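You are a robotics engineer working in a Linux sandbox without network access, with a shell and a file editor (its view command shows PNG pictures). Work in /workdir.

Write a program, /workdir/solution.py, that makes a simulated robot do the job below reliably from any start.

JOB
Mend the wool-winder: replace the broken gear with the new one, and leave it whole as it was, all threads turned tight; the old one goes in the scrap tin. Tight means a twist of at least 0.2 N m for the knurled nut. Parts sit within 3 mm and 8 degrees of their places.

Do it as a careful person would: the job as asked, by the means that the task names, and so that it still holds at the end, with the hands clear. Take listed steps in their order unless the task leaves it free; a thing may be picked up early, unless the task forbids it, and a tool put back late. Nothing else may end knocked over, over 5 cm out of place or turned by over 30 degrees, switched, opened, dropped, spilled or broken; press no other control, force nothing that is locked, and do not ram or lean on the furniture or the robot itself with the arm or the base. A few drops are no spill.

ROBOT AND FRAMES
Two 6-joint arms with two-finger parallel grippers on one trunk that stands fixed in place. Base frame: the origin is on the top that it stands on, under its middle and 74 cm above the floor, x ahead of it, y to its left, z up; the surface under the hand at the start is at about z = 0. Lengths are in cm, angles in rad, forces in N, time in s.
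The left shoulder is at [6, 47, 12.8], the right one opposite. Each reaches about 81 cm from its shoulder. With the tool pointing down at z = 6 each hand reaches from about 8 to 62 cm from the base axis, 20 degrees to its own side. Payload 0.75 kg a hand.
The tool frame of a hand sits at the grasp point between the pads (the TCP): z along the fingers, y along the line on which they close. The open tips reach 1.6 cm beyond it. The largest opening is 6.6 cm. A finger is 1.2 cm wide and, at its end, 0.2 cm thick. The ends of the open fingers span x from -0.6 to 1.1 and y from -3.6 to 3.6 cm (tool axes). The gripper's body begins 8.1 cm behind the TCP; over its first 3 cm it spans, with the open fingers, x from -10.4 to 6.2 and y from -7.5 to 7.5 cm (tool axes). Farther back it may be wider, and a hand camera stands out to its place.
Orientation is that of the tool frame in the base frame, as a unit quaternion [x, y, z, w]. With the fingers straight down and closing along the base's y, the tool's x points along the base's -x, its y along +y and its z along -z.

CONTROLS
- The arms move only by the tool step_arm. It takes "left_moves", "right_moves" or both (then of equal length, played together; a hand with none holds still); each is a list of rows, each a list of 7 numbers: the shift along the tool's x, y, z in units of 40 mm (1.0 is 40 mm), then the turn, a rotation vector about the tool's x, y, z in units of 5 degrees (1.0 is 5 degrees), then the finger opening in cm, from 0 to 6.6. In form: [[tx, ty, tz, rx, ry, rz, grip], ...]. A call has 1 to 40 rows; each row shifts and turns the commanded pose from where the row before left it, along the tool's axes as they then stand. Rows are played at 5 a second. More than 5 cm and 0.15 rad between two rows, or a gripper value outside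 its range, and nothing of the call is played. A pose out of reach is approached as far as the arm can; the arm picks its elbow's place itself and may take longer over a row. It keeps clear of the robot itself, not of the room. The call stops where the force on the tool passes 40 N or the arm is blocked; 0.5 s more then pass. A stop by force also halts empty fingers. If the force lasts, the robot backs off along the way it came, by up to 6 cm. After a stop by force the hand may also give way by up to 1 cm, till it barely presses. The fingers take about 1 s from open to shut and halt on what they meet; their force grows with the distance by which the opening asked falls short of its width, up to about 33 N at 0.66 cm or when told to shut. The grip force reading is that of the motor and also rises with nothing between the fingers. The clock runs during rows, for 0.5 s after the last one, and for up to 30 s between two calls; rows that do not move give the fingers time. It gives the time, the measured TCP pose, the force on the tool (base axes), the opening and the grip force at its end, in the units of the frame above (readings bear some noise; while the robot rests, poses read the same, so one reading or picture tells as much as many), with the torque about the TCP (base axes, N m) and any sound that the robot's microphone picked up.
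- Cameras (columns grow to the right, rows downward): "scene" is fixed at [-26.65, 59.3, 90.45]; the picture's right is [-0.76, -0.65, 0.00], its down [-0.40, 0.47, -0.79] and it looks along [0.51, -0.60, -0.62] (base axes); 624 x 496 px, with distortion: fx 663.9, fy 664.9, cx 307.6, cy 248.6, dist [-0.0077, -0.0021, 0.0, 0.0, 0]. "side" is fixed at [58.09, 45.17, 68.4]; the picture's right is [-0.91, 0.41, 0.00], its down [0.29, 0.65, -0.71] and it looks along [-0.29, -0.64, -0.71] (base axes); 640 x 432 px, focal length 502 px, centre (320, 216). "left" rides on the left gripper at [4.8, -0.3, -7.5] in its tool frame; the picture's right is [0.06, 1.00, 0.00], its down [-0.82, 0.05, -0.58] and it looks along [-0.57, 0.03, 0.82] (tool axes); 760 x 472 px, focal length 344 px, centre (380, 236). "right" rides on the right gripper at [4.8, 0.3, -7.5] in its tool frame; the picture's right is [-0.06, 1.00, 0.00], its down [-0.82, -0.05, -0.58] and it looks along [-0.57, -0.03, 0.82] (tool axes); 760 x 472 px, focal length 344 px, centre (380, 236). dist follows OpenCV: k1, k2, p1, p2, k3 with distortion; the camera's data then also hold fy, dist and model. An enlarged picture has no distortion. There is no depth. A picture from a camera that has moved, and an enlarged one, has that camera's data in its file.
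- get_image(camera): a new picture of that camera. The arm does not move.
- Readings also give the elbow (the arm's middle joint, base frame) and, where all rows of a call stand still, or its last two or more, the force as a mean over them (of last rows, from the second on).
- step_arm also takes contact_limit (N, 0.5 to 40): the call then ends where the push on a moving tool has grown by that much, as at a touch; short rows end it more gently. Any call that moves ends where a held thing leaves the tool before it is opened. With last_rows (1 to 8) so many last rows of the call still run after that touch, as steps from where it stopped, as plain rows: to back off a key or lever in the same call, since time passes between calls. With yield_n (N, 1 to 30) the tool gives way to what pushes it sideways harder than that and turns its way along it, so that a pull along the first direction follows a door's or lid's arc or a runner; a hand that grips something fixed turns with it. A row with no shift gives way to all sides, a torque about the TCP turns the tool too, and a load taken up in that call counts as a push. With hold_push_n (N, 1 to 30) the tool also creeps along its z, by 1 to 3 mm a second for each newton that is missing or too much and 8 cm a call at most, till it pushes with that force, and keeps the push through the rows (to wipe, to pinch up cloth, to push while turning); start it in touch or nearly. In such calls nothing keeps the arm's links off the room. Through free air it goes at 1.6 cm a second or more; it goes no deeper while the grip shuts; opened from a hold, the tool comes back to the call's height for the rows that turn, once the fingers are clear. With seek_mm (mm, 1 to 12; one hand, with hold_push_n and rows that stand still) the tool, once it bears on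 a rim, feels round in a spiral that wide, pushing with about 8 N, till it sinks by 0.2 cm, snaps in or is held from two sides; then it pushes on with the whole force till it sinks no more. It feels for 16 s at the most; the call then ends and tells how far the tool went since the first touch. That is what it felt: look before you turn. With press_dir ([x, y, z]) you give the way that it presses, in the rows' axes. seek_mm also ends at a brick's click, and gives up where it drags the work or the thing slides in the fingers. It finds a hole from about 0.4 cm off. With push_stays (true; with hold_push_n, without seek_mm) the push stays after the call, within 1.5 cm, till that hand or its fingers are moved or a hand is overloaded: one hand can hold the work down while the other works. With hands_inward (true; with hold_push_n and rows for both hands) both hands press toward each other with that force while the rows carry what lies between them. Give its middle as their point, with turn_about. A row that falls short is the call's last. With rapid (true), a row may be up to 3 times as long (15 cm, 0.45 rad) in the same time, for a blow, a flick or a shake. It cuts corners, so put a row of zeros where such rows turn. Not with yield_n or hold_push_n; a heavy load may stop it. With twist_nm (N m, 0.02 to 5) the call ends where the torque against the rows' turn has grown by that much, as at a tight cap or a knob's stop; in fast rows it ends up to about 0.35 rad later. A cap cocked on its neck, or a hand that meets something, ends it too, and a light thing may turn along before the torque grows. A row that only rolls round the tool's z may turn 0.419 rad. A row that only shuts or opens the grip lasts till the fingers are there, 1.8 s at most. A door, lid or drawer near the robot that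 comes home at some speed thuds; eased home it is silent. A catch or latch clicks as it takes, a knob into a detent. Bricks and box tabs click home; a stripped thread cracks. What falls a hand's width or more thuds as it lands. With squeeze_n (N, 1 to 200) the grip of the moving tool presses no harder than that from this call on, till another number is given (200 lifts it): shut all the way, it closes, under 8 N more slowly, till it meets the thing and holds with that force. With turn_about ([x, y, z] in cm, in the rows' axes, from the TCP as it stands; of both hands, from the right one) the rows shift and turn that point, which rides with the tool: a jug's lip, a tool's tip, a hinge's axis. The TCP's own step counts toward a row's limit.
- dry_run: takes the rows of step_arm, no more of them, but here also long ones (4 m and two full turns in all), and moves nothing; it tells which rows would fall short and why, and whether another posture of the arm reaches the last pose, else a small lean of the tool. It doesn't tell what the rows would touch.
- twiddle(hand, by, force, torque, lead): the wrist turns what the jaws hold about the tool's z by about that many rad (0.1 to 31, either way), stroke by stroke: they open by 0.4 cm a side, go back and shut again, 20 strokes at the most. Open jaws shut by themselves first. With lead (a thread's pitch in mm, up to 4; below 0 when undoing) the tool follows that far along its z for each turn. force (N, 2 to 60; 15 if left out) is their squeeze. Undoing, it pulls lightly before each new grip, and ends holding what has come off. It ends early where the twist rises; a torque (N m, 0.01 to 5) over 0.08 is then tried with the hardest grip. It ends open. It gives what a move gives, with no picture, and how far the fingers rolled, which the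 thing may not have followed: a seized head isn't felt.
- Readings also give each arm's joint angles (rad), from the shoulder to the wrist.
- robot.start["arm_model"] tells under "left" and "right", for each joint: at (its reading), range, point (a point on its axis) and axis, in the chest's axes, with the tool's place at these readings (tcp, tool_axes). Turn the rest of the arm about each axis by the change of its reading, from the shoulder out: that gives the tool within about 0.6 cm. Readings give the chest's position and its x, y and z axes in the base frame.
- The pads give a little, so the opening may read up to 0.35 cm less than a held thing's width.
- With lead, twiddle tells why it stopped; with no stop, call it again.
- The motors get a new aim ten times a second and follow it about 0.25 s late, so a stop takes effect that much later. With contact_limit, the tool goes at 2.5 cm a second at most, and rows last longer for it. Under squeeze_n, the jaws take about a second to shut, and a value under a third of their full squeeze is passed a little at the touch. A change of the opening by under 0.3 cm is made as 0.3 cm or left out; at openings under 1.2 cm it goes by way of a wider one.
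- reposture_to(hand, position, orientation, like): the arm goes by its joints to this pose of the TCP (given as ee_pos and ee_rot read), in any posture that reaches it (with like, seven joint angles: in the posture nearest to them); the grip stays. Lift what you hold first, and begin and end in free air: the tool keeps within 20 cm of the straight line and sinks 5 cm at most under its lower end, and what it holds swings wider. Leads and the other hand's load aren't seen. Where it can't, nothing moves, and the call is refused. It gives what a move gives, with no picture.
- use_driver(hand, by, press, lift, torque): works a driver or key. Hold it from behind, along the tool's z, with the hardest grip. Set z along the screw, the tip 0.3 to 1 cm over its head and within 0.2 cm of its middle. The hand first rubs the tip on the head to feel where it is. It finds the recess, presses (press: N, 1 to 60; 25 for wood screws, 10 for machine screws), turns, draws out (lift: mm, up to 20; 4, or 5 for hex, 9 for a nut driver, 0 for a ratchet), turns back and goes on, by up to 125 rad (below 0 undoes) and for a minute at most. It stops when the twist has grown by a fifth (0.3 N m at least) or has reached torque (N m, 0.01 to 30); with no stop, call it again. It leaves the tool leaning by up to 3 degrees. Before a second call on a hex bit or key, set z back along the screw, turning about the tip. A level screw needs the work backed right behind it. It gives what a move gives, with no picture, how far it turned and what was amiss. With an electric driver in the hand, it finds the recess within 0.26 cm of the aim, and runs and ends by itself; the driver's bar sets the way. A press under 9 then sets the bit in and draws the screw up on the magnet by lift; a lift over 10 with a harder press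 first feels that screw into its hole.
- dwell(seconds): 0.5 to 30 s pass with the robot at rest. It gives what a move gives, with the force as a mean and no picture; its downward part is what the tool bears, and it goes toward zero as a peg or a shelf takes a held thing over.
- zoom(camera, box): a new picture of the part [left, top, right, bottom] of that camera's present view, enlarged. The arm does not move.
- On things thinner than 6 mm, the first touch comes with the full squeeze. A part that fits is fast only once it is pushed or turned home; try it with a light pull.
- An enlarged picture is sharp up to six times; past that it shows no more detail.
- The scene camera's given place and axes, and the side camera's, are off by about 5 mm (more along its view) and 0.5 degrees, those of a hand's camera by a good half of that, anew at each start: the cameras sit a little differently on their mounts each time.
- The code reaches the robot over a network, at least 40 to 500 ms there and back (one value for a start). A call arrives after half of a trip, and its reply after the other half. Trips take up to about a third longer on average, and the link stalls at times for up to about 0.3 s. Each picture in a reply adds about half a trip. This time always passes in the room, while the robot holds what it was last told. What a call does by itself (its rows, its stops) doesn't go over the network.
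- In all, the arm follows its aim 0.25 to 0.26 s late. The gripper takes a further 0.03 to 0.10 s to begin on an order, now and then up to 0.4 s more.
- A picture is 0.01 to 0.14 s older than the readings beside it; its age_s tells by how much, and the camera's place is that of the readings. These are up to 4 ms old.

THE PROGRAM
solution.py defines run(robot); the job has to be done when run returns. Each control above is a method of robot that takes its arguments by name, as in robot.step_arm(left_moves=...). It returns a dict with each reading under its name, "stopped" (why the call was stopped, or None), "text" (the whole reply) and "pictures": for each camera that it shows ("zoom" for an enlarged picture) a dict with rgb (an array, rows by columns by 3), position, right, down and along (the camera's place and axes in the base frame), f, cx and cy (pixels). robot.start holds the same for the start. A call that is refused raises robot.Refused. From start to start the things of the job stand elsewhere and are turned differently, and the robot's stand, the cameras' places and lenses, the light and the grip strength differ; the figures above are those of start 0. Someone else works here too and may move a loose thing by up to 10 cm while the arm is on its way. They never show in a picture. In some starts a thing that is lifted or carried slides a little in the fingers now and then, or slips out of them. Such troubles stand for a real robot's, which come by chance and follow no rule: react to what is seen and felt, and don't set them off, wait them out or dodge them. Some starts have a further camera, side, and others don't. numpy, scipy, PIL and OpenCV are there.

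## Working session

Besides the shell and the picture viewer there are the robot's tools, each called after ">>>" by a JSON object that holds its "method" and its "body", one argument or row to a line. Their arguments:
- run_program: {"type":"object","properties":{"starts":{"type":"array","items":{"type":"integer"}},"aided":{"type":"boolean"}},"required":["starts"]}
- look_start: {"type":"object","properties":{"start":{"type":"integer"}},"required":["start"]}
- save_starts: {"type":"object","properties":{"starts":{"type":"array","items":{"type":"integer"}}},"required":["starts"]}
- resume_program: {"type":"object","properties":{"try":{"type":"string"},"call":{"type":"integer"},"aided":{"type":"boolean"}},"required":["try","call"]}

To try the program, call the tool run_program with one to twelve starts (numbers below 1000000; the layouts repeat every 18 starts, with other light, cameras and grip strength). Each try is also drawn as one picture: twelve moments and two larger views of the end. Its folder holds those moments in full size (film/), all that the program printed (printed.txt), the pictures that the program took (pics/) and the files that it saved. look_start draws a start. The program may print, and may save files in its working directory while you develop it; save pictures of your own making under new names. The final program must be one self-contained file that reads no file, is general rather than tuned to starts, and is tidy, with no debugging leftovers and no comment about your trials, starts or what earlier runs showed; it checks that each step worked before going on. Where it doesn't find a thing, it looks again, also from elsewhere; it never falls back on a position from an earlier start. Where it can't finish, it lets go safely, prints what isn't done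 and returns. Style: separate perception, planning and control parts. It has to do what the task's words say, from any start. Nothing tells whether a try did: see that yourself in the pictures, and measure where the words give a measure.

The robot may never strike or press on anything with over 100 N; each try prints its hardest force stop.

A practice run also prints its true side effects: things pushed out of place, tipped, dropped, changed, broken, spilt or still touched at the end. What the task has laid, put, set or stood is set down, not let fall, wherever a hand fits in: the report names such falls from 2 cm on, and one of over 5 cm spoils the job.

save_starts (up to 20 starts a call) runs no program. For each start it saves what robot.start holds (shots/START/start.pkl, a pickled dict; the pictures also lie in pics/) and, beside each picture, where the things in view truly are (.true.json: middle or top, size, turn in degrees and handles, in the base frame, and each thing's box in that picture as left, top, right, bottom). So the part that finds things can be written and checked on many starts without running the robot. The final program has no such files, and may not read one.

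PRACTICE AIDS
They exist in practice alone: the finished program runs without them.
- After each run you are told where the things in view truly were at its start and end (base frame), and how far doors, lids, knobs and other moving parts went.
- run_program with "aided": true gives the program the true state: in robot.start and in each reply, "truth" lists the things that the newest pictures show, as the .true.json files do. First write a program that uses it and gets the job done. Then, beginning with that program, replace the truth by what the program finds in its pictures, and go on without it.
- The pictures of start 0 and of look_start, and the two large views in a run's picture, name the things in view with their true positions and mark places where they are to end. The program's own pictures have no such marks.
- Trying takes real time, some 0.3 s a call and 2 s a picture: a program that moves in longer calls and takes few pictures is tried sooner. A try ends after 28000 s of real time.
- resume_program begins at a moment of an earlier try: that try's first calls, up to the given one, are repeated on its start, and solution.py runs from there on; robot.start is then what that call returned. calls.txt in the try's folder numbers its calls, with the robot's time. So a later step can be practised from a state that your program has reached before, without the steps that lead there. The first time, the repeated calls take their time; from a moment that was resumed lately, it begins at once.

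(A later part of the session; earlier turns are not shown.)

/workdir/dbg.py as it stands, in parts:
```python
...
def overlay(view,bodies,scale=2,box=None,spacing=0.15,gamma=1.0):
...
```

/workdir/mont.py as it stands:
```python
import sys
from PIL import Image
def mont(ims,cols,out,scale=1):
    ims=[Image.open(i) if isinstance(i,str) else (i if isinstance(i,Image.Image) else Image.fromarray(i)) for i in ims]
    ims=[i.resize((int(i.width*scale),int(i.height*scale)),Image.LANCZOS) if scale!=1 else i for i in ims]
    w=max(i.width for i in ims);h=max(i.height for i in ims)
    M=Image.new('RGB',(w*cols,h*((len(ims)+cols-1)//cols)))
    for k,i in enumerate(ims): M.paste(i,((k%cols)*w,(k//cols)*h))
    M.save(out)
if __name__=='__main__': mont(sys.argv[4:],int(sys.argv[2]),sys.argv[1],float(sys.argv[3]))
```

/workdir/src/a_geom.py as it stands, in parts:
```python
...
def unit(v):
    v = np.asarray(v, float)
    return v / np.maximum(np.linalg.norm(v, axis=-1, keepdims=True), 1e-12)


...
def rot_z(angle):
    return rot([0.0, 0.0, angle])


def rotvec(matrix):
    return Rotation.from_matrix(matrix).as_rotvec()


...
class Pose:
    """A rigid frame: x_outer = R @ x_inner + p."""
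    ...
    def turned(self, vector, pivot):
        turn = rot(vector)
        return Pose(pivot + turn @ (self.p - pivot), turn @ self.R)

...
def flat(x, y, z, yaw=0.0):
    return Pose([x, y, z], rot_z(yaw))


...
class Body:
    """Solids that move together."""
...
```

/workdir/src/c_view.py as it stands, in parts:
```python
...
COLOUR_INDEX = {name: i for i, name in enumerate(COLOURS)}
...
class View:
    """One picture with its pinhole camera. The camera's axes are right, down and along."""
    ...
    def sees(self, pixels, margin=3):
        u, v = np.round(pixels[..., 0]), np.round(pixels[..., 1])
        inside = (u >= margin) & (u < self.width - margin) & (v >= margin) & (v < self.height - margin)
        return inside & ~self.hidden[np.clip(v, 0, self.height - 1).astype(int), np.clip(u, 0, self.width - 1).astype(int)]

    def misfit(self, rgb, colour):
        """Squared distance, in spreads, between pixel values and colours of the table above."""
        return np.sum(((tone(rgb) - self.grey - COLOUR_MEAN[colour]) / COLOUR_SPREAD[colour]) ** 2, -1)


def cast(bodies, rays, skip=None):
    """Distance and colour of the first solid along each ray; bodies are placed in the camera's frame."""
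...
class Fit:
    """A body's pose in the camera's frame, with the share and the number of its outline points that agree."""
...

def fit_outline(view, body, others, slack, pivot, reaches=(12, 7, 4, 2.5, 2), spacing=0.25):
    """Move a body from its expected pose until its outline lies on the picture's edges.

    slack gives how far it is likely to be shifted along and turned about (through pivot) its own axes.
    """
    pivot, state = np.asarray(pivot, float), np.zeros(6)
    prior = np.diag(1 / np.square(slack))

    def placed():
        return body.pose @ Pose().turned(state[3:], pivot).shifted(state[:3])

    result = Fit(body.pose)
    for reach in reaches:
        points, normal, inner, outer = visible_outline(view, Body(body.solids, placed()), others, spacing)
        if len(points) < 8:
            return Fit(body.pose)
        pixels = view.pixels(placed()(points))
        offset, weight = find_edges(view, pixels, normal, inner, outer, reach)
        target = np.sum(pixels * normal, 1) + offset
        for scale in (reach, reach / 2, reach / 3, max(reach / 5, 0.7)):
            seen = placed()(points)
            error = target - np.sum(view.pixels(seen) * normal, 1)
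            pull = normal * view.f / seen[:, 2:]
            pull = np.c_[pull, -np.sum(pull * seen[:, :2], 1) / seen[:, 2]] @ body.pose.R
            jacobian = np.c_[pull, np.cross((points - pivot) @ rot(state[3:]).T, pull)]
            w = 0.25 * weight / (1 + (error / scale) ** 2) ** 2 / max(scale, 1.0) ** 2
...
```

```bash
cd /workdir
cat > src/d_fingers.py <<'E'
class Finger:
    """The outline of one finger in the tool's frame; way is the side of the tool's y that it is on."""

    colour, edges = "black", True

    def __init__(self, gap, way):
        def point(x, y, z):
            return np.array([x, way * (gap / 2 + y), z])

        self.way = way
        self.ridge = point(0.874, 0.242, 1.6), point(1.804, 2.216, -3.0)
        self.end = point(0.874, 0.0, 1.6), point(-0.094, 0.0, 1.6)
        self.heel = point(-0.094, 0.0, 1.6), point(-2.136, 0.567, -4.0)
        self.rest = [point(-3.2, 0.86, -7.0), point(0.0, 9.0, -7.0), point(3.07, 9.0, -5.0), point(3.07, 1.6, -5.0),
                     point(1.804, 2.216, -3.0)]

    def shadow(self):
        """The corners of the patch that the finger hides from the hand's camera."""
        return np.array([self.ridge[0], self.end[0], self.heel[0], *self.rest])

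    def outline(self, eye, spacing):
        points, out = [], []
        for (a, b), first, last, count, way in ((self.ridge, 0.05, 0.6, 30, (1, self.way, 0)),
                                                (self.end, 0.2, 0.85, 10, (0, -self.way, 0)),
                                                (self.heel, 0.04, 0.85, 36, (0, -self.way, 0))):
            line = a + np.outer(np.linspace(first, last, count), b - a)
            normal = unit(np.cross(b - a, line - eye))
            points.append(line)
            out.append(normal * np.sign(normal @ way)[:, None])
        return np.vstack(points), np.vstack(out)

    def hit(self, eye, rays):
        return np.full(len(rays), np.inf)


def find_mount(view, nominal, gap):
    """Where the camera truly sits in the tool's frame, from the outline of the open fingers."""
    fingers, best = [Finger(gap, -1), Finger(gap, 1)], Fit(nominal.inv())
    for reach in (30, 18, 45):
        fit = fit_outline(view, Body(fingers, nominal.inv()), [], (0.3, 0.2, 0.45, 0.004, 0.004, 0.004), nominal.p,
                          reaches=(reach, 16, 10, 6, 3, 2), behind="any")
        best = max(best, fit, key=lambda f: f.share)
        if best.share > 0.85:
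            break
    return best.pose.inv(), best.share


def hide_fingers(view, mount, gap):
    mask = np.zeros(view.hidden.shape, np.uint8)
    for way in (-1, 1):
        corners = view.pixels(mount.inv()(Finger(gap, way).shadow()))
        cv2.fillPoly(mask, [np.round(corners).astype(np.int32)], 1)
    grow = 2 * int(3 + view.f[0] / 200) + 1
    view.hidden = cv2.dilate(mask, np.ones((grow, grow), np.uint8)) > 0


def match_colours(view, body, others, reach, turns=(0.0,), pivot=(0, 0, 0)):
    """Slide a body across the picture, by up to reach pixels, to where its strong colours agree best."""
    k = 4
    small = cv2.resize(view.rgb, None, fx=1 / k, fy=1 / k, interpolation=cv2.INTER_AREA)
    grid = np.stack(np.meshgrid(np.arange(small.shape[1]), np.arange(small.shape[0])), -1) * k + (k - 1) / 2
    rays, free, pad = view.rays(grid.reshape(-1, 2)), view.sees(grid, 0), int(reach / k)
    found = {}
    for name in {s.colour for s in body.solids} & {"green", "orange", "red", "blue", "brass"}:
        match = np.where(view.misfit(small, COLOUR_INDEX[name]) < 5, 1.0, -0.5) * free
        found[name] = cv2.copyMakeBorder(match.astype(np.float32), pad, pad, pad, pad, cv2.BORDER_CONSTANT)
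    best = None
    for turn in turns:
        pose = body.pose @ Pose().turned(turn * UP, np.asarray(pivot, float))
        drawn = cast([Body(body.solids, pose)] + others, rays)[1].reshape(free.shape)
        score = sum(cv2.matchTemplate(match, (drawn == COLOUR_INDEX[name]).astype(np.float32), cv2.TM_CCORR)
                    * (1 if name == "green" else 2) for name, match in found.items())
        row, column = np.unravel_index(score.argmax(), score.shape)
        if best is None or score.max() > best[0]:
            best = score.max(), pose, (np.array([column, row]) - pad) * k
    _, pose, shift = best
    middle = np.array([view.width / 2, view.height / 5])
    return Pose(R=rot(np.cross(view.rays(middle), view.rays(middle + shift)))) @ pose


E
python3 - <<'E'
s=open('src/c_view.py').read()
s=s.replace("reaches=(12, 7, 4, 2.5, 2), spacing=0.25):","reaches=(12, 7, 4, 2.5, 2), spacing=0.25, behind=None):")
s=s.replace("""        pixels = view.pixels(placed()(points))
        offset,""","""        if behind:
            outer[:] = COLOUR_INDEX[behind]
        pixels = view.pixels(placed()(points))
        offset,""")
open('src/c_view.py','w').write(s)
E
cat > src/h_arm.py <<'E'
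# ======================================================================================
# Control: one arm
# ======================================================================================

OPEN = 6.6
DOWN = np.diag([-1.0, 1.0, -1.0])
MOVING_JOINTS = [0, 1, 3, 4, 5, 6]


def tool_at(position, yaw=0.0):
    """The tool pointing straight down; at yaw 0 it closes along the base's y."""
    return Pose(position, rot_z(yaw) @ DOWN)


def difference(to, origin):
    return np.r_[to.p - origin.p, rotvec(to.R @ origin.R.T)]


def displaced(pose, twist):
    return Pose(pose.p + twist[:3], rot(twist[3:]) @ pose.R)


class Link:
    """The robot and its latest readings."""

    def __init__(self, robot):
        self.robot, self.readings = robot, dict(robot.start)

    def call(self, name, **arguments):
        reply = getattr(self.robot, name)(**arguments)
        self.readings.update(reply)
        return reply


class Arm:
    """Moves one hand to true poses, allowing for joint friction and for the error of its readings."""

    def __init__(self, link, side):
        self.link, self.side = link, side
        self.model = link.robot.start["arm_model"][side]
        self.command, self.grip = self.read(), self.gap
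        self.lag = np.array([[-3, -25, -14, -2, -5, -3], [3, 12, 10, 2, 5, 3]]) / 1000
        self.nominal_mount = self.read().inv() @ View(link.robot.start["pictures"][side]).given
        self.mount = self.nominal_mount
        self.error = np.zeros(6)

    def reading(self, name):
        return self.link.readings[f"{self.side}_{name}"]

    @property
    def gap(self):
        return self.reading("finger_gap")

    @property
    def force(self):
        return np.array(self.reading("contact_force"))

    def read(self):
        return Pose(self.reading("ee_pos"), Rotation.from_quat(self.reading("ee_rot")).as_matrix())

    @property
    def pose(self):
        return displaced(self.read(), self.error)

    def as_read(self, pose):
        return displaced(pose, -self.error)

    def jacobian(self):
        chain, points, axes = Pose(), [], []
        for j in MOVING_JOINTS:
            point, axis = np.array(self.model["point"][j]), unit(self.model["axis"][j])
            points.append(chain(point))
            axes.append(chain.R @ axis)
            chain = chain @ Pose().turned(axis * (self.reading("joint angles")[j] - self.model["at"][j]), point)
        return np.r_[np.cross(axes, chain(self.model["tcp"]) - points).T, np.transpose(axes)]

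    def rows_through(self, commands, step):
        rows, at = [], self.command
        for command in commands:
            turn = rotvec(at.R.T @ command.R)
            count = max(1, int(np.ceil(max(np.linalg.norm(command.p - at.p) / step, np.linalg.norm(turn) / 0.14))))
            for k in range(count):
                shift = (at.R @ rot(turn * k / count)).T @ (command.p - at.p) / count
                rows.append([*map(float, shift / 4), *map(float, np.degrees(turn) / count / 5), float(self.grip)])
            at = command
        return rows

    def play(self, rows, **options):
        for first in range(0, len(rows), 40):
            reply = self.link.call("step_arm", **{self.side + "_moves": rows[first:first + 40]}, **options)
            if reply["stopped"]:
                break
        return reply

    def send(self, commands, step=2.5, rest=0, **options):
        rows = self.rows_through(commands, step) + [[0.0] * 6 + [float(self.grip)]] * rest
        reply = self.play(rows, **options)
        self.command = self.read() if reply["stopped"] else commands[-1]
        return reply

    def travel(self, *poses, **options):
        return self.send([self.as_read(pose) for pose in poses], **options)

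    def nudge(self, pose, step=0.6, learn=True, **options):
        """A short straight move, with each joint commanded past its goal by what its friction holds back."""
        start, goal, jacobian = self.read(), self.as_read(pose), self.jacobian()
        needed = np.linalg.solve(jacobian, difference(goal, start))
        ahead = np.linalg.solve(jacobian, difference(self.command, start))
        moves = np.abs(needed) > 0.0006
        middle = self.lag.mean(0)
        lead = jacobian @ np.where(moves, np.where(needed > 0, self.lag[1], self.lag[0]), middle + 0.6 * (ahead - middle))
        commands = [displaced(goal, lead)]
        if np.linalg.norm(goal.p - start.p) > 0.3:
            commands.insert(0, displaced(start, lead))
        reply = self.send(commands, step, **options)
        if learn and not reply["stopped"]:
            ahead = np.linalg.solve(self.jacobian(), difference(self.command, self.read()))
            for j in np.flatnonzero(moves):
                way = int(needed[j] > 0)
                self.lag[way, j] += np.clip(ahead[j] - self.lag[way, j], -0.008, 0.008) * 0.8
        return reply

    def settle(self, pose, within=0.06, height=0.12, tries=6):
        for _ in range(tries):
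            miss = difference(pose, self.pose)
            if np.hypot(*miss[:2]) < within and abs(miss[2]) < height and np.linalg.norm(miss[3:]) < 0.008:
                return True
            self.nudge(pose)
        return False

    def set_grip(self, opening, **options):
        self.grip = opening
        return self.send([self.command], **options)

    def look(self):
        view = View(self.link.call("get_image", camera=self.side)["pictures"][self.side])
        hide_fingers(view, self.mount, self.gap)
        view.read = view.given @ self.nominal_mount.inv()
        view.camera = displaced(view.read, self.error) @ self.mount
        return view

    def calibrate_mount(self):
        view = View(self.link.call("get_image", camera=self.side)["pictures"][self.side])
        self.mount, share = find_mount(view, self.nominal_mount, self.gap)
        return share

    def correct(self, view, camera):
        """Take note of where a picture shows the hand's camera to be."""
        view.camera = camera
        self.error = difference(camera @ self.mount.inv(), view.read)


E
mkdir -p dev; cat > dev/hooks.py <<'E'
import pickle as _pk, time as _t, copy as _cp
np.set_printoptions(precision=2,suppress=True,linewidth=200)
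LOG=[]; CALLS=[0]; VERBOSE=[0]
_call=Link.call
def _logged(self,name,**kw):
    CALLS[0]+=1
    r=_call(self,name,**kw)
    LOG.append(dict(n=CALLS[0],name=name,kw=kw,r={k:v for k,v in r.items() if k!='pictures'}))
    extra=[l for l in r['text'].split('\n') if not any(l.startswith(k) for k in ('time:','left_','right_','chest ','left joints','right joints','taken'))]
    if name not in('get_image','zoom') and (extra or r['stopped']): print('   #%d'%CALLS[0],name,{k:v for k,v in kw.items() if 'moves' not in k},'|',r['stopped'],'|',' / '.join(extra))
    return r
Link.call=_logged
VIEWS=[]
_look=Arm.look
def _look2(self,*a,**k):
    v=_look(self,*a,**k); VIEWS.append((CALLS[0],self.side,v,self.gap,self.mount)); return v
Arm.look=_look2
def dump(name='log.pkl'):
    out=[]
    for n,side,v,gap,mount in VIEWS:
        out.append(dict(n=n,side=side,gap=gap,mount=(mount.p,mount.R),camera=(v.camera.p,v.camera.R),read=(v.read.p,v.read.R),note=getattr(v,'note',None),
           pic=dict(rgb=v.rgb.astype('uint8'),f=v.f[0],cx=v.centre[0]+.5,cy=v.centre[1]+.5,position=v.given.p,right=v.given.R[:,0],down=v.given.R[:,1],along=v.given.R[:,2])))
    _pk.dump(dict(log=LOG,views=out),open(name,'wb'))
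def truth(link,name=None):
    T=[t for t in link.readings['truth'] if 'centre' in t]
    return T if name is None else [t for t in T if t['name']==name]
def show(link,*names):
    link.call('get_image',camera='scene')
    print('   TRUE','; '.join(f"{t['name']} {t['centre']} y{t.get('yaw')} t{t.get('tilt')}" for t in truth(link) if any(n in t['name'] for n in names)))
def truth_pose(T):
    T={t['name']:t for t in T if 'centre' in t}
    a,b=np.array(T['large gear']['centre']),np.array(T['yarn guide']['centre'])
    c=T['winder base']['centre']
    return flat(c[0],c[1],0,np.arctan2(*(b-a)[1::-1]))
def st(a,tag=''):
    P=a.pose; print('   #%d'%CALLS[0],tag,a.side[0],'p',P.p,'lean',np.degrees(rotvec(P.R@(rot_z(np.arctan2(-P.R[0,1],P.R[1,1]))@DOWN).T))[:2],'cmd-read',a.command.p-a.read().p,'F',a.force,'T',a.reading('ft_torque'),'gap',a.gap,a.reading('grasp_force'))
E
cat > build.sh <<'E'
#!/bin/bash
cd /workdir
if [ -n "$1" ]; then cat src/[a-x]_*.py dev/hooks.py "$1" > solution.py; else cat src/[a-z]_*.py > solution.py; fi
python3 -m py_compile solution.py
E
chmod +x build.sh
cat > dev/e1.py <<'E'
def fix(a,W,solids,first=False):
    v=a.look(); b=Body(solids,v.camera.inv()@W)
    if first: b.pose=match_colours(v,b,[],60,np.radians([-6,-3,0,3,6]))
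    f=fit_outline(v,b,[],[2,2,2,.1,.1,.1] if first else [.3,.3,.3,.01,.01,.01],W.inv()(a.pose.p),reaches=(20,12,8,5,3,2.5,2) if first else (12,7,4,2.5,2))
    a.correct(v,W@f.pose.inv()); print('   fix %.2f'%f.share,f.count,a.error[:3],np.degrees(a.error[3:]))
def goto(a,P):
    n=CALLS[0]; ok=a.settle(P); print('   settle',ok,CALLS[0]-n,difference(P,a.pose)[:3],a.lag.round(3).tolist() if not ok else '')
def run(robot):
  try:
    link=Link(robot); W=truth_pose(robot.start['truth']); yaw=W.yaw+np.pi/2
    L,R=Arm(link,'left'),Arm(link,'right')
    print(L.calibrate_mount(),R.calibrate_mount(),L.mount.p,R.mount.p)
    L.travel(tool_at([25,35,25]))
    ALL=BASE+BRIDGE+GEARS+NUTS+CONE+TURNTABLE+CRANK+GUIDE
    a=R
    a.travel(tool_at(W([SMALL_X,0,21]),yaw)); fix(a,W,ALL,True)
    a.travel(tool_at(W([SMALL_X,0,18]),yaw)); goto(a,tool_at(W([SMALL_X,0,18]),yaw)); fix(a,W,ALL)
    goto(a,tool_at(W([SMALL_X,0,15]),yaw)); fix(a,W,ALL)
    goto(a,tool_at(W([SMALL_X,0,13]),yaw)); fix(a,W,ALL); st(a)
    a.set_grip(0,squeeze_n=15); st(a,'shut'); a.look()
    for z in (13.3,13.6,14,15,17):
        a.nudge(tool_at(W([SMALL_X,0,z]),yaw),learn=False,rest=2); st(a); show(link,'base','cone','turntable')
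    a.look()
  finally: dump()
E
./build.sh dev/e1.py
```

```text
(no output)
```

>>> {"method": "run_program", "body": {
  "starts": [12],
  "aided": true
}}

```text
start 12: the program crashed; ended at 1 s after 3 calls; force stops 0; side effects: none; picture: runs/005_start12/film.png
truly, at the start (base frame, cm): winder base middle [29.9, -3.2, 3.5], turned -84.0 degrees; large gear middle [29.2, 3.9, 5.3], turned -84.0 degrees; small gear middle [30.2, -6.4, 5.3], turned -84.0 degrees; new gear middle [37.4, -24.5, 1.5], turned 130.0 degrees; bridge plate middle [29.9, -3.3, 4.6], turned -84.0 degrees; yarn guide middle [31.1, -15.4, 7.3], turned -84.0 degrees; winding cone middle [30.2, -6.4, 11.2], turned -84.0 degrees; knurled nut middle [28.8, 8.8, 5.6], turned -84.0 degrees; knurled nut middle [30.7, -11.3, 5.6], turned -84.0 degrees; push-on crank middle [29.0, 5.9, 8.5], turned -84.0 degrees; push-on turntable middle [30.2, -6.4, 8.7], turned -84.0 degrees; broken gear middle [29.9, -2.1, 3.3], turned -73.0 degrees; scrap tin top [45.1, 18.8, 1.3], turned -88.0 degrees; scrap tin middle [45.1, 18.8, 2.3], turned -88.0 degrees; winder board middle [45.3, -3.7, 1.7], turned -88.0 degrees; winder leaflet middle [61.2, -3.2, 14.2], turned -88.0 degrees
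truly, at the end (base frame, cm): winder base middle [29.9, -3.2, 3.5], turned -84.0 degrees; large gear middle [29.2, 3.9, 5.3], turned -84.0 degrees; small gear middle [30.2, -6.4, 5.3], turned -84.0 degrees; new gear middle [37.4, -24.5, 1.5], turned 130.0 degrees; bridge plate middle [29.9, -3.3, 4.6], turned -84.0 degrees; yarn guide middle [31.1, -15.4, 7.3], turned -84.0 degrees; winding cone middle [30.2, -6.4, 11.2], turned -84.0 degrees; knurled nut middle [28.8, 8.8, 5.6], turned -84.0 degrees; knurled nut middle [30.7, -11.3, 5.6], turned -84.0 degrees; push-on crank middle [29.0, 5.9, 8.5], turned -84.0 degrees; push-on turntable middle [30.2, -6.4, 8.7], turned -84.0 degrees; broken gear middle [29.9, -2.1, 3.3], turned -73.0 degrees; scrap tin top [45.1, 18.8, 1.3], turned -88.0 degrees; scrap tin middle [45.1, 18.8, 2.3], turned -88.0 degrees; winder board middle [45.3, -3.7, 1.7], turned -88.0 degrees; winder leaflet middle [61.2, -3.2, 14.2], turned -88.0 degrees
1.0 1.0 [ 5.34 -0.55 -7.73] [ 4.58  0.36 -7.3 ]
Traceback (most recent call last):
  File "solution.py", line 661, in run
    L.travel(tool_at([25,35,25]))
    ~~~~~~~~^^^^^^^^^^^^^^^^^^^^^
  File "solution.py", line 562, in travel
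    return self.send([self.as_read(pose) for pose in poses], **options)
           ~~~~~~~~~^^^^^^^^^^^^^^^^^^^^^^^^^^^^^^^^^^^^^^^^^^^^^^^^^^^
  File "solution.py", line 557, in send
    reply = self.play(rows, **options)
  File "solution.py", line 550, in play
    reply = self.link.call("step_arm", **{self.side + "_moves": rows[first:first + 40]}, **options)
  File "solution.py", line 619, in _logged
    r=_call(self,name,**kw)
  File "solution.py", line 490, in call
    reply = getattr(self.robot, name)(**arguments)
Refused: 6.61 is not a number from 0 to 6.6
```

```bash
cd /workdir; sed -i 's/self.command, self.grip = self.read(), self.gap/self.command, self.grip = self.read(), OPEN/' src/h_arm.py; ./build.sh dev/e1.py
```

```text
(no output)
```

>>> {"method": "run_program", "body": {
  "starts": [12],
  "aided": true
}}

```text
start 12: the program ran to its end; ended at 45 s after 38 calls; force stops 0; side effects: winder cone is still touched; picture: runs/006_start12/film.png
truly, at the start (base frame, cm): winder base middle [29.9, -3.2, 3.5], turned -84.0 degrees; large gear middle [29.2, 3.9, 5.3], turned -84.0 degrees; small gear middle [30.2, -6.4, 5.3], turned -84.0 degrees; new gear middle [37.4, -24.5, 1.5], turned 130.0 degrees; bridge plate middle [29.9, -3.3, 4.6], turned -84.0 degrees; yarn guide middle [31.1, -15.4, 7.3], turned -84.0 degrees; winding cone middle [30.2, -6.4, 11.2], turned -84.0 degrees; knurled nut middle [28.8, 8.8, 5.6], turned -84.0 degrees; knurled nut middle [30.7, -11.3, 5.6], turned -84.0 degrees; push-on crank middle [29.0, 5.9, 8.5], turned -84.0 degrees; push-on turntable middle [30.2, -6.4, 8.7], turned -84.0 degrees; broken gear middle [29.9, -2.1, 3.3], turned -73.0 degrees; scrap tin top [45.1, 18.8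, 1.3], turned -88.0 degrees; scrap tin middle [45.1, 18.8, 2.3], turned -88.0 degrees; winder board middle [45.3, -3.7, 1.7], turned -88.0 degrees; winder leaflet middle [61.2, -3.2, 14.2], turned -88.0 degrees
truly, at the end (base frame, cm): winder base middle [29.9, -3.2, 3.5], turned -84.0 degrees; large gear middle [29.2, 3.9, 5.3], turned -84.0 degrees; small gear middle [30.2, -6.4, 5.3], turned -84.0 degrees; new gear middle [37.4, -24.5, 1.5], turned 130.0 degrees; bridge plate middle [29.9, -3.3, 4.6], turned -84.0 degrees; yarn guide middle [31.1, -15.4, 7.3], turned -84.0 degrees; winding cone middle [30.4, -6.3, 15.3], turned -85.0 degrees; knurled nut middle [28.8, 8.8, 5.6], turned -84.0 degrees; knurled nut middle [30.7, -11.3, 5.6], turned -84.0 degrees; push-on crank middle [29.0, 5.9, 8.5], turned -84.0 degrees; push-on turntable middle [30.2, -6.4, 8.7], turned -84.0 degrees; broken gear middle [29.9, -2.1, 3.3], turned -73.0 degrees; scrap tin top [45.1, 18.8, 1.3], turned -88.0 degrees; winder board middle [45.3, -3.7, 1.7], turned -88.0 degrees; small t-shirt middle [31.1, 48.9, 3.2], its own corners (two of the hem, then the upper outer ends) [[23.2, 48.5, 0.1], [30.4, 49.3, 0.1], [36.0, 39.1, 0.1], [25.6, 56.6, 0.1]], the middle of its top edge [39.5, 46.7, 0.5], 20% lying open; winder leaflet middle [61.2, -3.2, 14.2], turned -88.0 degrees
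1.0 1.0 [ 5.34 -0.55 -7.73] [ 4.58  0.36 -7.3 ]
   fix 0.88 504 [ 0.29 -0.22 -0.05] [-1.99 -1.62  3.18]
   settle False 6 [-0.14 -0.04 -0.41] [[-0.001, -0.032, -0.001, -0.0, -0.004, -0.001], [0.001, 0.012, 0.01, 0.004, -0.005, 0.003]]
   fix 0.84 467 [ 0.31 -0.19 -0.09] [-2.18 -1.69  3.41]
   settle True 5 [-0.    0.    0.04] 
   fix 0.78 381 [ 0.33 -0.19 -0.08] [-2.18 -1.69  3.65]
   settle True 5 [ 0.   -0.06 -0.04] 
   fix 0.77 319 [ 0.33 -0.18 -0.11] [-2.22 -1.73  3.81]
   #25  r p [30.2  -6.27 13.01] lean [0.21 0.01] cmd-read [-0.15 -0.07 -0.63] F [1.1 0.2 3. ] T [0.07, -0.08, -0.04] gap 6.61 0.0
   #26 shut r p [30.13 -6.34 12.82] lean [-0.15  0.21] cmd-read [-0.08 -0.   -0.44] F [-1.3 -3.   2.2] T [-0.05, 0.1, 0.02] gap 3.57 11.9
   #28  r p [30.26 -6.37 13.3 ] lean [-0.01 -0.13] cmd-read [-0.03  0.11  1.77] F [ 3.3  2.5 -5.4] T [0.18, 0.01, 0.01] gap 3.57 13.4
   TRUE winder base [29.9, -3.2, 3.5] y-84.0 t0; winding cone [30.4, -6.4, 11.7] y-85.0 t1; push-on turntable [30.3, -6.4, 8.7] y-85.0 t1
   #30  r p [30.27 -6.32 13.62] lean [-0.02 -0.01] cmd-read [-0.08  0.06  1.76] F [ 0.4  1.3 -6.8] T [0.24, -0.23, 0.03] gap 3.57 12.8
   TRUE winder base [29.9, -3.2, 3.5] y-84.0 t0; winding cone [30.4, -6.4, 12.0] y-85.0 t1; push-on turntable [30.3, -6.4, 8.7] y-85.0 t1
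   #32  r p [30.16 -6.27 13.99] lean [-0.02 -0.01] cmd-read [-0.02  0.03  1.79] F [ 1.8  1.3 -6.3] T [0.23, -0.2, -0.03] gap 3.57 13.0
   TRUE winder base [29.9, -3.2, 3.5] y-84.0 t0; winding cone [30.3, -6.3, 12.4] y-84.0 t0; push-on turntable [30.2, -6.4, 8.7] y-85.0 t0
   #34  r p [30.26 -6.28 15.02] lean [-0.02 -0.01] cmd-read [ 0.03 -0.06  1.76] F [ 0.   1.1 -7. ] T [0.25, -0.23, 0.03] gap 3.57 12.7
   TRUE winder base [29.9, -3.2, 3.5] y-84.0 t0; winding cone [30.4, -6.3, 13.4] y-85.0 t0; push-on turntable [30.3, -6.3, 8.7] y-84.0 t1
   #36  r p [30.29 -6.28 16.94] lean [-0.01 -0.02] cmd-read [-0.06 -0.08  1.84] F [ 1.1  2.3 -7.1] T [0.19, -0.26, 0.01] gap 3.57 13.0
   TRUE winder base [29.9, -3.2, 3.5] y-84.0 t0; winding cone [30.4, -6.3, 15.3] y-85.0 t0; push-on turntable [30.2, -6.4, 8.7] y-84.0 t0
```

```bash
cd /workdir
cat >> dev/hooks.py <<'E'
class _P(_pk.Pickler):
    def persistent_id(self,o):
        if isinstance(o,type) and globals().get(o.__name__) is o and o.__module__==Pose.__module__: return o.__name__
        if isinstance(o,Link): return '@link'
        if isinstance(o,View): return '@none'
        for k,v in _SHARED.items():
            if o is v: return '#'+k
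_SHARED={}
def save(state,tag=''):
    _P(open('state_%d.pkl'%CALLS[0],'wb')).dump(state); print('== checkpoint',CALLS[0],tag)
def load(link,run,n):
    class U(_pk.Unpickler):
        def persistent_load(self,k): return link if k=='@link' else None if k=='@none' else _SHARED[k[1:]] if k[0]=='#' else globals()[k]
    CALLS[0]=n
    return U(open('/workdir/runs/%s/state_%d.pkl'%(run,n),'rb')).load()
E
cat > dev/ex.py <<'E'
def fix(a,W,solids,first=False,others=[]):
    v=a.look(); b=Body(solids,v.camera.inv()@W)
    if first: b.pose=match_colours(v,b,[],60,np.radians([-6,-3,0,3,6]))
    f=fit_outline(v,b,[Body(o.solids,v.camera.inv()@o.pose) for o in others],[2,2,2,.1,.1,.1] if first else [.3,.3,.3,.01,.01,.01],W.inv()(a.pose.p),reaches=(20,12,8,5,3,2.5,2) if first else (12,7,4,2.5,2))
    a.correct(v,W@f.pose.inv()); print('   fix %.2f'%f.share,f.count,a.error[:3],np.degrees(a.error[3:])) if VERBOSE[0] or f.share<.6 or first else 0
def goto(a,P):
    n=CALLS[0]; ok=a.settle(P,0.08,0.2)
    if VERBOSE[0] or not ok: print('   settle',ok,CALLS[0]-n,difference(P,a.pose)[:3])
def reach(a,W,solids,x,z,yaw,top,off=0.25):
    P=lambda z: tool_at(W([x,0,z]),yaw)@Pose([-off,0,0])
    a.travel(P(top+4)); a.travel(P(top+2.6)); fix(a,W,solids); goto(a,P(top+2.2)); fix(a,W,solids); goto(a,P(z)); fix(a,W,solids); goto(a,P(z)); return P
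def park(a,xy,z,high):
    P=a.pose; a.travel(Pose([*P.p[:2],high],P.R),Pose([*xy,high],P.R),Pose([*xy,z+1],P.R)); a.nudge(Pose([*xy,z+.3],P.R))
    a.nudge(Pose([*xy,z-.1],P.R),learn=False); st(a,'parked'); a.set_grip(min(OPEN,a.gap+1.2)); a.travel(Pose([*xy,high],P.R)); a.set_grip(OPEN)
def pull(a,P,z,link,*names):
    for dz in (.2,.5,1,2):
        a.nudge(P(z+dz),learn=False,rest=2); st(a,'pull %.1f'%dz); show(link,'base',*names)
E
cat dev/ex.py - > dev/e2.py <<'E'
def run(robot):
  try:
    link=Link(robot); W=truth_pose(robot.start['truth']); yaw=W.yaw+np.pi
    L,R=Arm(link,'left'),Arm(link,'right')
    L.calibrate_mount(),R.calibrate_mount()
    L.travel(tool_at([25,35,25]))
    ALL=BASE+BRIDGE+GEARS+NUTS+CONE+TURNTABLE+CRANK+GUIDE
    a=R
    a.travel(tool_at(W([SMALL_X,0,21]),yaw)); fix(a,W,ALL,True)
    P=reach(a,W,ALL,SMALL_X,8.4,yaw,14.7,0); st(a)
    save((L,R,W))
    a.set_grip(0); st(a,'shut'); a.look()
    pull(a,P,8.4,link,'cone','turntable'); a.look()
    save((L,R,W))
  finally: dump()
E
./build.sh dev/e2.py
```

```text
(no output)
```

>>> {"method": "run_program", "body": {
  "starts": [4],
  "aided": true
}}

```text
start 4: the program ran to its end; ended at 54 s after 39 calls; force stops 4, the hardest at 41 N; side effects: winder cone is still touched; picture: runs/007_start4/film.png
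truly, at the start (base frame, cm): winder base middle [29.0, -11.8, 3.5], turned -99.0 degrees; large gear middle [30.1, -4.8, 5.3], turned -99.0 degrees; small gear middle [28.5, -15.0, 5.3], turned -99.0 degrees; new gear middle [28.7, -30.8, 1.5], turned -91.0 degrees; bridge plate middle [29.0, -11.9, 4.6], turned -99.0 degrees; yarn guide middle [27.2, -24.0, 7.3], turned -99.0 degrees; winding cone middle [28.5, -15.0, 11.2], turned -99.0 degrees; knurled nut middle [30.8, 0.0, 5.6], turned -99.0 degrees; knurled nut middle [27.8, -19.8, 5.6], turned -99.0 degrees; push-on crank middle [30.4, -2.8, 8.5], turned -99.0 degrees; push-on turntable middle [28.5, -15.0, 8.7], turned -99.0 degrees; broken gear middle [29.3, -10.8, 3.3], turned -87.0 degrees; scrap tin top [47.0, 13.9, 1.3], turned -91.0 degrees; scrap tin middle [47.0, 13.9, 2.3], turned -91.0 degrees; winder board middle [46.1, -8.6, 1.7], turned -91.0 degrees; winder leaflet middle [62.0, -8.9, 14.2], turned -91.0 degrees
truly, at the end (base frame, cm): winder base middle [28.9, -12.0, 3.5], turned -99.0 degrees; large gear middle [30.0, -5.0, 5.3], turned -99.0 degrees; small gear middle [28.4, -15.1, 5.3], turned -103.0 degrees; new gear middle [28.7, -30.8, 1.5], turned -91.0 degrees; bridge plate middle [28.8, -12.1, 4.6], turned -99.0 degrees; yarn guide middle [26.9, -24.1, 7.3], turned -99.0 degrees; winding cone middle [28.6, -15.2, 12.3], turned -105.0 degrees; knurled nut middle [30.8, -0.1, 5.6], turned -99.0 degrees; knurled nut middle [27.5, -20.0, 5.6], turned -99.0 degrees; push-on crank middle [30.3, -3.0, 8.5], turned -99.0 degrees; push-on turntable middle [28.5, -15.0, 8.7], turned -103.0 degrees; broken gear middle [29.1, -10.9, 3.3], turned -86.0 degrees; scrap tin top [47.0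, 13.9, 1.3], turned -91.0 degrees; winder board middle [46.1, -8.6, 1.7], turned -91.0 degrees; small t-shirt middle [31.1, 43.9, 3.2], its own corners (two of the hem, then the upper outer ends) [[23.2, 43.5, 0.1], [30.4, 44.3, 0.1], [36.0, 34.1, 0.1], [25.6, 51.6, 0.1]], the middle of its top edge [39.5, 41.7, 0.5], 20% lying open; winder leaflet middle [62.0, -8.9, 14.2], turned -91.0 degrees
rm {} | stopped in row 4 (right hand): the force on the tool passed its limit at 40 N (the readings are from after the stop); the commanded pose is now the measured one | stops so far: 3, the hardest at 40 N / stopped in row 4 (right hand): the force on the tool passed its limit at 40 N (the readings are from after the stop); the commanded pose is now the measured one
   settle False 6 [-0.12 -0.12 -0.86]
   #28  r p [ 28.65 -14.79   9.26] lean [ 1.37 -0.59] cmd-read [0. 0. 0.] F [1.8 0.2 5.1] T [0.03, 0.22, -0.03] gap 6.55 0.0
== checkpoint 28 
   #29 step_arm {} | None | stops so far: 3, the hardest at 40 N
   #29 shut r p [ 28.66 -14.78   9.4 ] lean [ 1.44 -0.84] cmd-read [-0.01 -0.01 -0.14] F [ 0.7 -0.7  4.6] T [-0.03, 0.35, -0.04] gap 4.78 32.3
   #31 step_arm {} | None | stops so far: 3, the hardest at 40 N
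   #31 pull 0.2 r p [ 28.72 -14.62   9.38] lean [ 0.26 -0.37] cmd-read [-0.03 -0.37 -2.99] F [-11.4 -15.7  30.3] T [0.22, 0.63, -0.1] gap 4.81 32.9
   TRUE winder base [29.0, -11.8, 3.5] y-99.0 t0; winding cone [28.1, -14.7, 11.2] y-102.0 t4; push-on turntable [28.2, -14.8, 8.7] y-101.0 t4
   #33 step_arm {} | stopped in row 4 (right hand): the force on the tool passed its limit at 41 N (the readings are from after the stop); the commanded pose is now the measured one | stops so far: 4, the hardest at 41 N / stopped in row 4 (right hand): the force on the tool passed its limit at 41 N (the readings are from after the stop); the commanded pose is now the measured one
   #33 pull 0.5 r p [ 28.88 -14.78   9.37] lean [ 0.59 -0.22] cmd-read [0. 0. 0.] F [-2.9 -2.2  3.4] T [0.2, 0.04, -0.01] gap 5.45 0.0
   TRUE winder base [29.0, -11.8, 3.5] y-99.0 t0; winding cone [28.2, -14.8, 11.3] y-102.0 t3; push-on turntable [28.3, -14.8, 8.8] y-102.0 t3
   #35 step_arm {} | None | stops so far: 4, the hardest at 41 N
   #35 pull 1.0 r p [ 28.64 -15.1    9.42] lean [ 0.07 -0.84] cmd-read [-0.54 -0.73  0.2 ] F [14.5 17.3 -1.6] T [0.57, -0.26, 0.0] gap 4.78 32.8
   TRUE winder base [29.0, -11.8, 3.5] y-99.0 t0; winding cone [28.0, -15.5, 11.3] y-103.0 t6; push-on turntable [28.1, -15.3, 8.8] y-102.0 t6
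   #37 step_arm {} | None | stops so far: 4, the hardest at 41 N
   #37 pull 2.0 r p [ 28.57 -14.77  10.66] lean [ 0.27 -0.19] cmd-read [0.19 0.11 1.09] F [ 1.  -1.7 -6.6] T [0.13, -0.19, 0.06] gap 4.05 33.0
   TRUE winder base [28.9, -12.0, 3.5] y-99.0 t0; winding cone [28.6, -15.2, 12.3] y-105.0 t3; push-on turntable [28.5, -15.0, 8.7] y-103.0 t2
== checkpoint 39
```

```bash
cd /workdir; head -12 runs/007_start4/printed.txt | cut -c1-220; cat >> dbg.py <<'E'
def views(run):
    D=pickle.load(open(glob.glob(f'/workdir/runs/{run}*/log.pkl')[0],'rb')); out=[]
    for d in D['views']:
        v=View(d['pic']); v.n=d['n']; v.side=d['side']; v.gap=d['gap']; v.mount=Pose(*d['mount']); v.camera=Pose(*d['camera']); v.read=Pose(*d['read']); v.note=d.get('note')
        hide_fingers(v,v.mount,v.gap); out.append(v)
    return out,D['log']
E
cat > /tmp/t4.py <<'E'
import sys; sys.path.insert(0,'/workdir')
from dbg import *
V,L=views('007'); W=truth_pose(pickle.load(open('shots/4/start.pkl','rb')).get('truth') or json.load(open('shots/4/pics/000_scene.true.json'))['things'])
ALL=BASE+BRIDGE+GEARS+NUTS+CONE+TURNTABLE+CRANK+GUIDE
print([v.n for v in V])
mont([overlay(v,[Body(ALL,v.camera.inv()@W)],1,gamma=.8) for v in V[2:4]],2,'v/a.png')
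E
python3 /tmp/t4.py
```

```text
   fix 0.94 469 [-0.46  0.65  0.02] [2.78 0.44 1.18]
   settle False 6 [ 0.1  -0.12  0.04]
   settle False 6 [-0.04 -0.16 -0.7 ]
   fix 0.33 97 [-0.38  0.64  0.13] [2.78 0.75 0.81]
   #24 step_arm {} | stopped in row 3 (right hand): the force on the tool passed its limit at 40 N (the readings are from after the stop); the commanded pose is now the measured one | stops so far: 1, the hardest at 40 N
   #25 step_arm {} | None | stops so far: 1, the hardest at 40 N
   #26 step_arm {} | stopped in row 3 (right hand): the force on the tool passed its limit at 40 N (the readings are from after the stop); the commanded pose is now the measured one | stops so far: 2, the hardest at 40 N
   #27 step_arm {} | None | stops so far: 2, the hardest at 40 N
   #28 step_arm {} | stopped in row 4 (right hand): the force on the tool passed its limit at 40 N (the readings are from after the stop); the commanded pose is now the measured one | stops so far: 3, the hardest at 40 N
   settle False 6 [-0.12 -0.12 -0.86]
   #28  r p [ 28.65 -14.79   9.26] lean [ 1.37 -0.59] cmd-read [0. 0. 0.] F [1.8 0.2 5.1] T [0.03, 0.22, -0.03] gap 6.55 0.0
== checkpoint 28 
[5, 8, 15, 22, 30, 39]
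```

View /workdir/v/a.png

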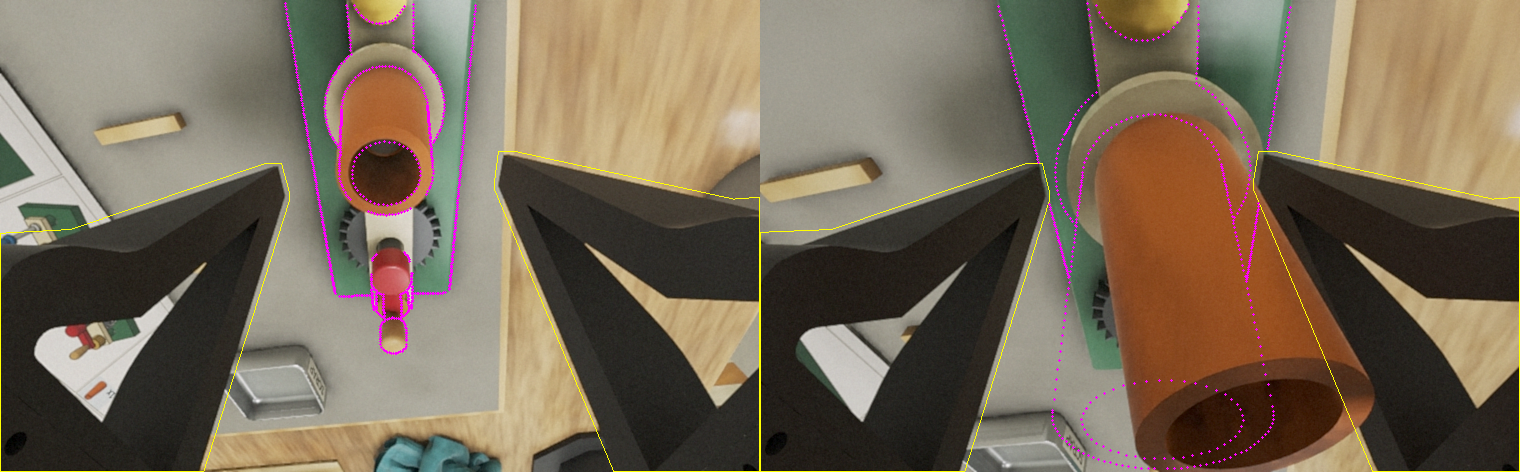

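```bash
cd /workdir
cat > dev/e3.py <<'E'
def run(robot):
    link=Link(robot); a=Arm(link,'right'); rng=np.random.default_rng(1); out=[]
    a.travel(tool_at([30,-15,24]))
    Arm(link,'left').travel(tool_at([25,35,25]))
    def rec(tag):
        J=a.jacobian(); out.append((tag,a.command.p,a.command.R,a.read().p,a.read().R,J,a.force,a.reading('ft_torque'),a.reading('joint angles')))
    rec('start')
    for j,(d,n) in {1:(0.004,14),2:(0.004,9),0:(0.002,6),4:(0.003,6),3:(0.002,5),5:(0.002,5)}.items():
        for s in (1,-1,1):
            for k in range(n):
                a.send([displaced(a.command,a.jacobian()[:,j]*d*s)]); rec((j,s))
    _pk.dump(out,open('fr.pkl','wb'))
E
./build.sh dev/e3.py
```

```text
(no output)
```

>>> {"method": "run_program", "body": {
  "starts": [4]
}}

```text
start 4: the program ran to its end; ended at 124 s after 137 calls; force stops 0; side effects: none; picture: runs/008_start4/film.png
truly, at the start (base frame, cm): winder base middle [29.0, -11.8, 3.5], turned -99.0 degrees; large gear middle [30.1, -4.8, 5.3], turned -99.0 degrees; small gear middle [28.5, -15.0, 5.3], turned -99.0 degrees; new gear middle [28.7, -30.8, 1.5], turned -91.0 degrees; bridge plate middle [29.0, -11.9, 4.6], turned -99.0 degrees; yarn guide middle [27.2, -24.0, 7.3], turned -99.0 degrees; winding cone middle [28.5, -15.0, 11.2], turned -99.0 degrees; knurled nut middle [30.8, 0.0, 5.6], turned -99.0 degrees; knurled nut middle [27.8, -19.8, 5.6], turned -99.0 degrees; push-on crank middle [30.4, -2.8, 8.5], turned -99.0 degrees; push-on turntable middle [28.5, -15.0, 8.7], turned -99.0 degrees; broken gear middle [29.3, -10.8, 3.3], turned -87.0 degrees; scrap tin top [47.0, 13.9, 1.3], turned -91.0 degrees; scrap tin middle [47.0, 13.9, 2.3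], turned -91.0 degrees; winder board middle [46.1, -8.6, 1.7], turned -91.0 degrees; winder leaflet middle [62.0, -8.9, 14.2], turned -91.0 degrees
truly, at the end (base frame, cm): winder base middle [29.0, -11.8, 3.5], turned -99.0 degrees; large gear middle [30.1, -4.8, 5.3], turned -99.0 degrees; small gear middle [28.5, -15.0, 5.3], turned -99.0 degrees; new gear middle [28.7, -30.8, 1.5], turned -91.0 degrees; bridge plate middle [29.0, -11.9, 4.6], turned -99.0 degrees; yarn guide middle [27.2, -24.0, 7.3], turned -99.0 degrees; winding cone middle [28.5, -15.0, 11.2], turned -99.0 degrees; knurled nut middle [30.8, 0.0, 5.6], turned -99.0 degrees; knurled nut middle [27.8, -19.8, 5.6], turned -99.0 degrees; push-on crank middle [30.4, -2.8, 8.5], turned -99.0 degrees; push-on turntable middle [28.5, -15.0, 8.7], turned -99.0 degrees; broken gear middle [29.3, -10.8, 3.3], turned -87.0 degrees; scrap tin top [47.0, 13.9, 1.3], turned -91.0 degrees; small t-shirt middle [31.1, 43.9, 3.2], its own corners (two of the hem, then the upper outer ends) [[23.2, 43.5, 0.1], [30.4, 44.3, 0.1], [36.0, 34.1, 0.1], [25.6, 51.6, 0.1]], the middle of its top edge [39.5, 41.7, 0.5], 20% lying open; winder board middle [46.1, -8.6, 1.7], turned -91.0 degrees; winder leaflet middle [62.0, -8.9, 14.2], turned -91.0 degrees
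```

```bash
cd /workdir; cat > /tmp/t5.py <<'E'
import sys; sys.path.insert(0,'/workdir')
from dbg import *
D=pickle.load(open('runs/008_start4/fr.pkl','rb'))
prev=None;line={}
for tag,cp,cR,rp,rR,J,F,T,q in D:
    e=np.linalg.solve(J,difference(Pose(cp,cR),Pose(rp,rR)))*1000
    tau=J.T@np.r_[np.array(F)/100,np.array(T)]
    if prev is not None:
        dq=np.linalg.solve(J,difference(Pose(rp,rR),prev))*1000
        j,s=tag; line.setdefault(j,[]).append('%s%.0f/%.1f/%.2f'%('' ,e[j],dq[j],tau[j]))
    prev=Pose(rp,rR)
for j in line: print(j,' '.join(line[j]))
E
python3 /tmp/t5.py
```

```text
1 8/-0.0/0.88 7/5.2/1.12 10/1.6/0.68 6/7.8/1.36 6/3.6/1.29 10/0.2/0.27 8/5.5/0.00 8/4.2/-0.03 9/3.0/0.02 9/4.1/0.09 9/4.7/-0.18 9/4.0/-0.26 10/3.1/-0.35 7/6.3/-0.27 2/1.1/1.03 -2/0.1/0.96 -4/-1.8/0.65 -9/1.0/1.01 -13/-0.0/0.42 -19/2.0/1.95 -21/-1.5/1.70 -25/-0.3/0.89 -29/-0.0/2.11 -29/-3.3/0.71 -32/-1.6/2.15 -30/-5.3/2.25 -27/-6.5/1.24 -32/0.1/2.24 -28/0.0/1.29 -23/-0.5/0.15 -19/0.3/0.45 -15/-0.0/0.69 -11/-0.1/0.78 -7/-0.0/0.07 -3/0.1/0.11 1/-0.0/-0.53 3/1.8/-0.37 7/-0.0/-0.95 1/10.2/1.00 4/1.1/0.47 5/2.6/-0.58 7/1.9/-0.52
2 3/-0.5/3.15 6/1.1/-1.28 9/0.8/-2.22 8/4.8/-2.07 10/2.3/-1.86 12/1.8/-2.10 10/6.0/-2.07 11/3.3/-2.06 7/8.0/-1.64 2/0.6/-0.49 -2/-0.0/0.47 -4/-2.1/3.35 -7/-0.7/3.79 -10/-0.6/3.50 -11/-3.8/3.37 -6/-8.6/3.55 -7/-3.3/2.99 -9/-2.0/3.40 -5/-0.1/1.72 1/-1.3/1.75 3/1.9/-0.17 7/-0.0/0.25 11/-0.1/-0.39 8/6.9/-1.67 12/-0.6/-0.64 14/2.6/-1.99 14/3.6/-1.84
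0 -2/-0.8/-0.07 -0/0.6/-0.25 -1/2.7/-0.05 1/0.5/-0.29 -0/3.1/-0.27 1/0.2/-0.62 -1/-0.0/-0.09 -3/-0.0/-0.25 -5/-0.0/0.12 -7/-0.0/0.34 -8/-0.9/0.38 -8/-1.3/0.52 -6/-0.0/0.44 -4/-0.0/0.01 -2/-0.1/0.20 -0/-0.0/-0.17 -1/2.3/-0.50 -3/4.2/-0.20
4 4/-1.8/-0.55 6/1.6/-0.80 2/6.4/0.03 6/-0.3/-0.36 4/4.5/-0.24 4/3.2/-0.23 1/-0.1/-0.28 -2/-0.1/0.74 -4/-1.2/0.13 -4/-3.1/0.12 -3/-3.3/-0.22 -4/-1.8/0.38 -1/-0.0/0.57 2/-0.0/0.13 4/0.1/-0.37 7/-0.0/-0.35 3/7.8/0.14 6/-0.0/-0.26
3 11/0.0/-0.04 13/0.0/-0.04 15/0.0/-0.02 11/6.0/-0.05 13/0.0/-0.08 11/0.0/-0.08 8/0.4/0.04 7/-1.1/0.02 5/0.0/0.09 3/-0.0/0.07 5/0.0/0.04 7/0.0/0.16 9/0.0/-0.10 11/0.1/-0.13 11/2.7/-0.05
5 -4/0.3/0.02 -2/-0.0/0.02 0/-0.0/0.03 -6/7.6/-0.02 -4/-0.0/-0.03 -6/-0.0/0.00 -8/-0.0/-0.02 -10/-0.0/-0.03 -7/-4.4/0.01 -9/-0.0/-0.01 -7/-0.0/0.02 -5/-0.0/0.06 -4/0.5/-0.01 -2/-0.0/-0.01 0/-0.0/-0.02
```

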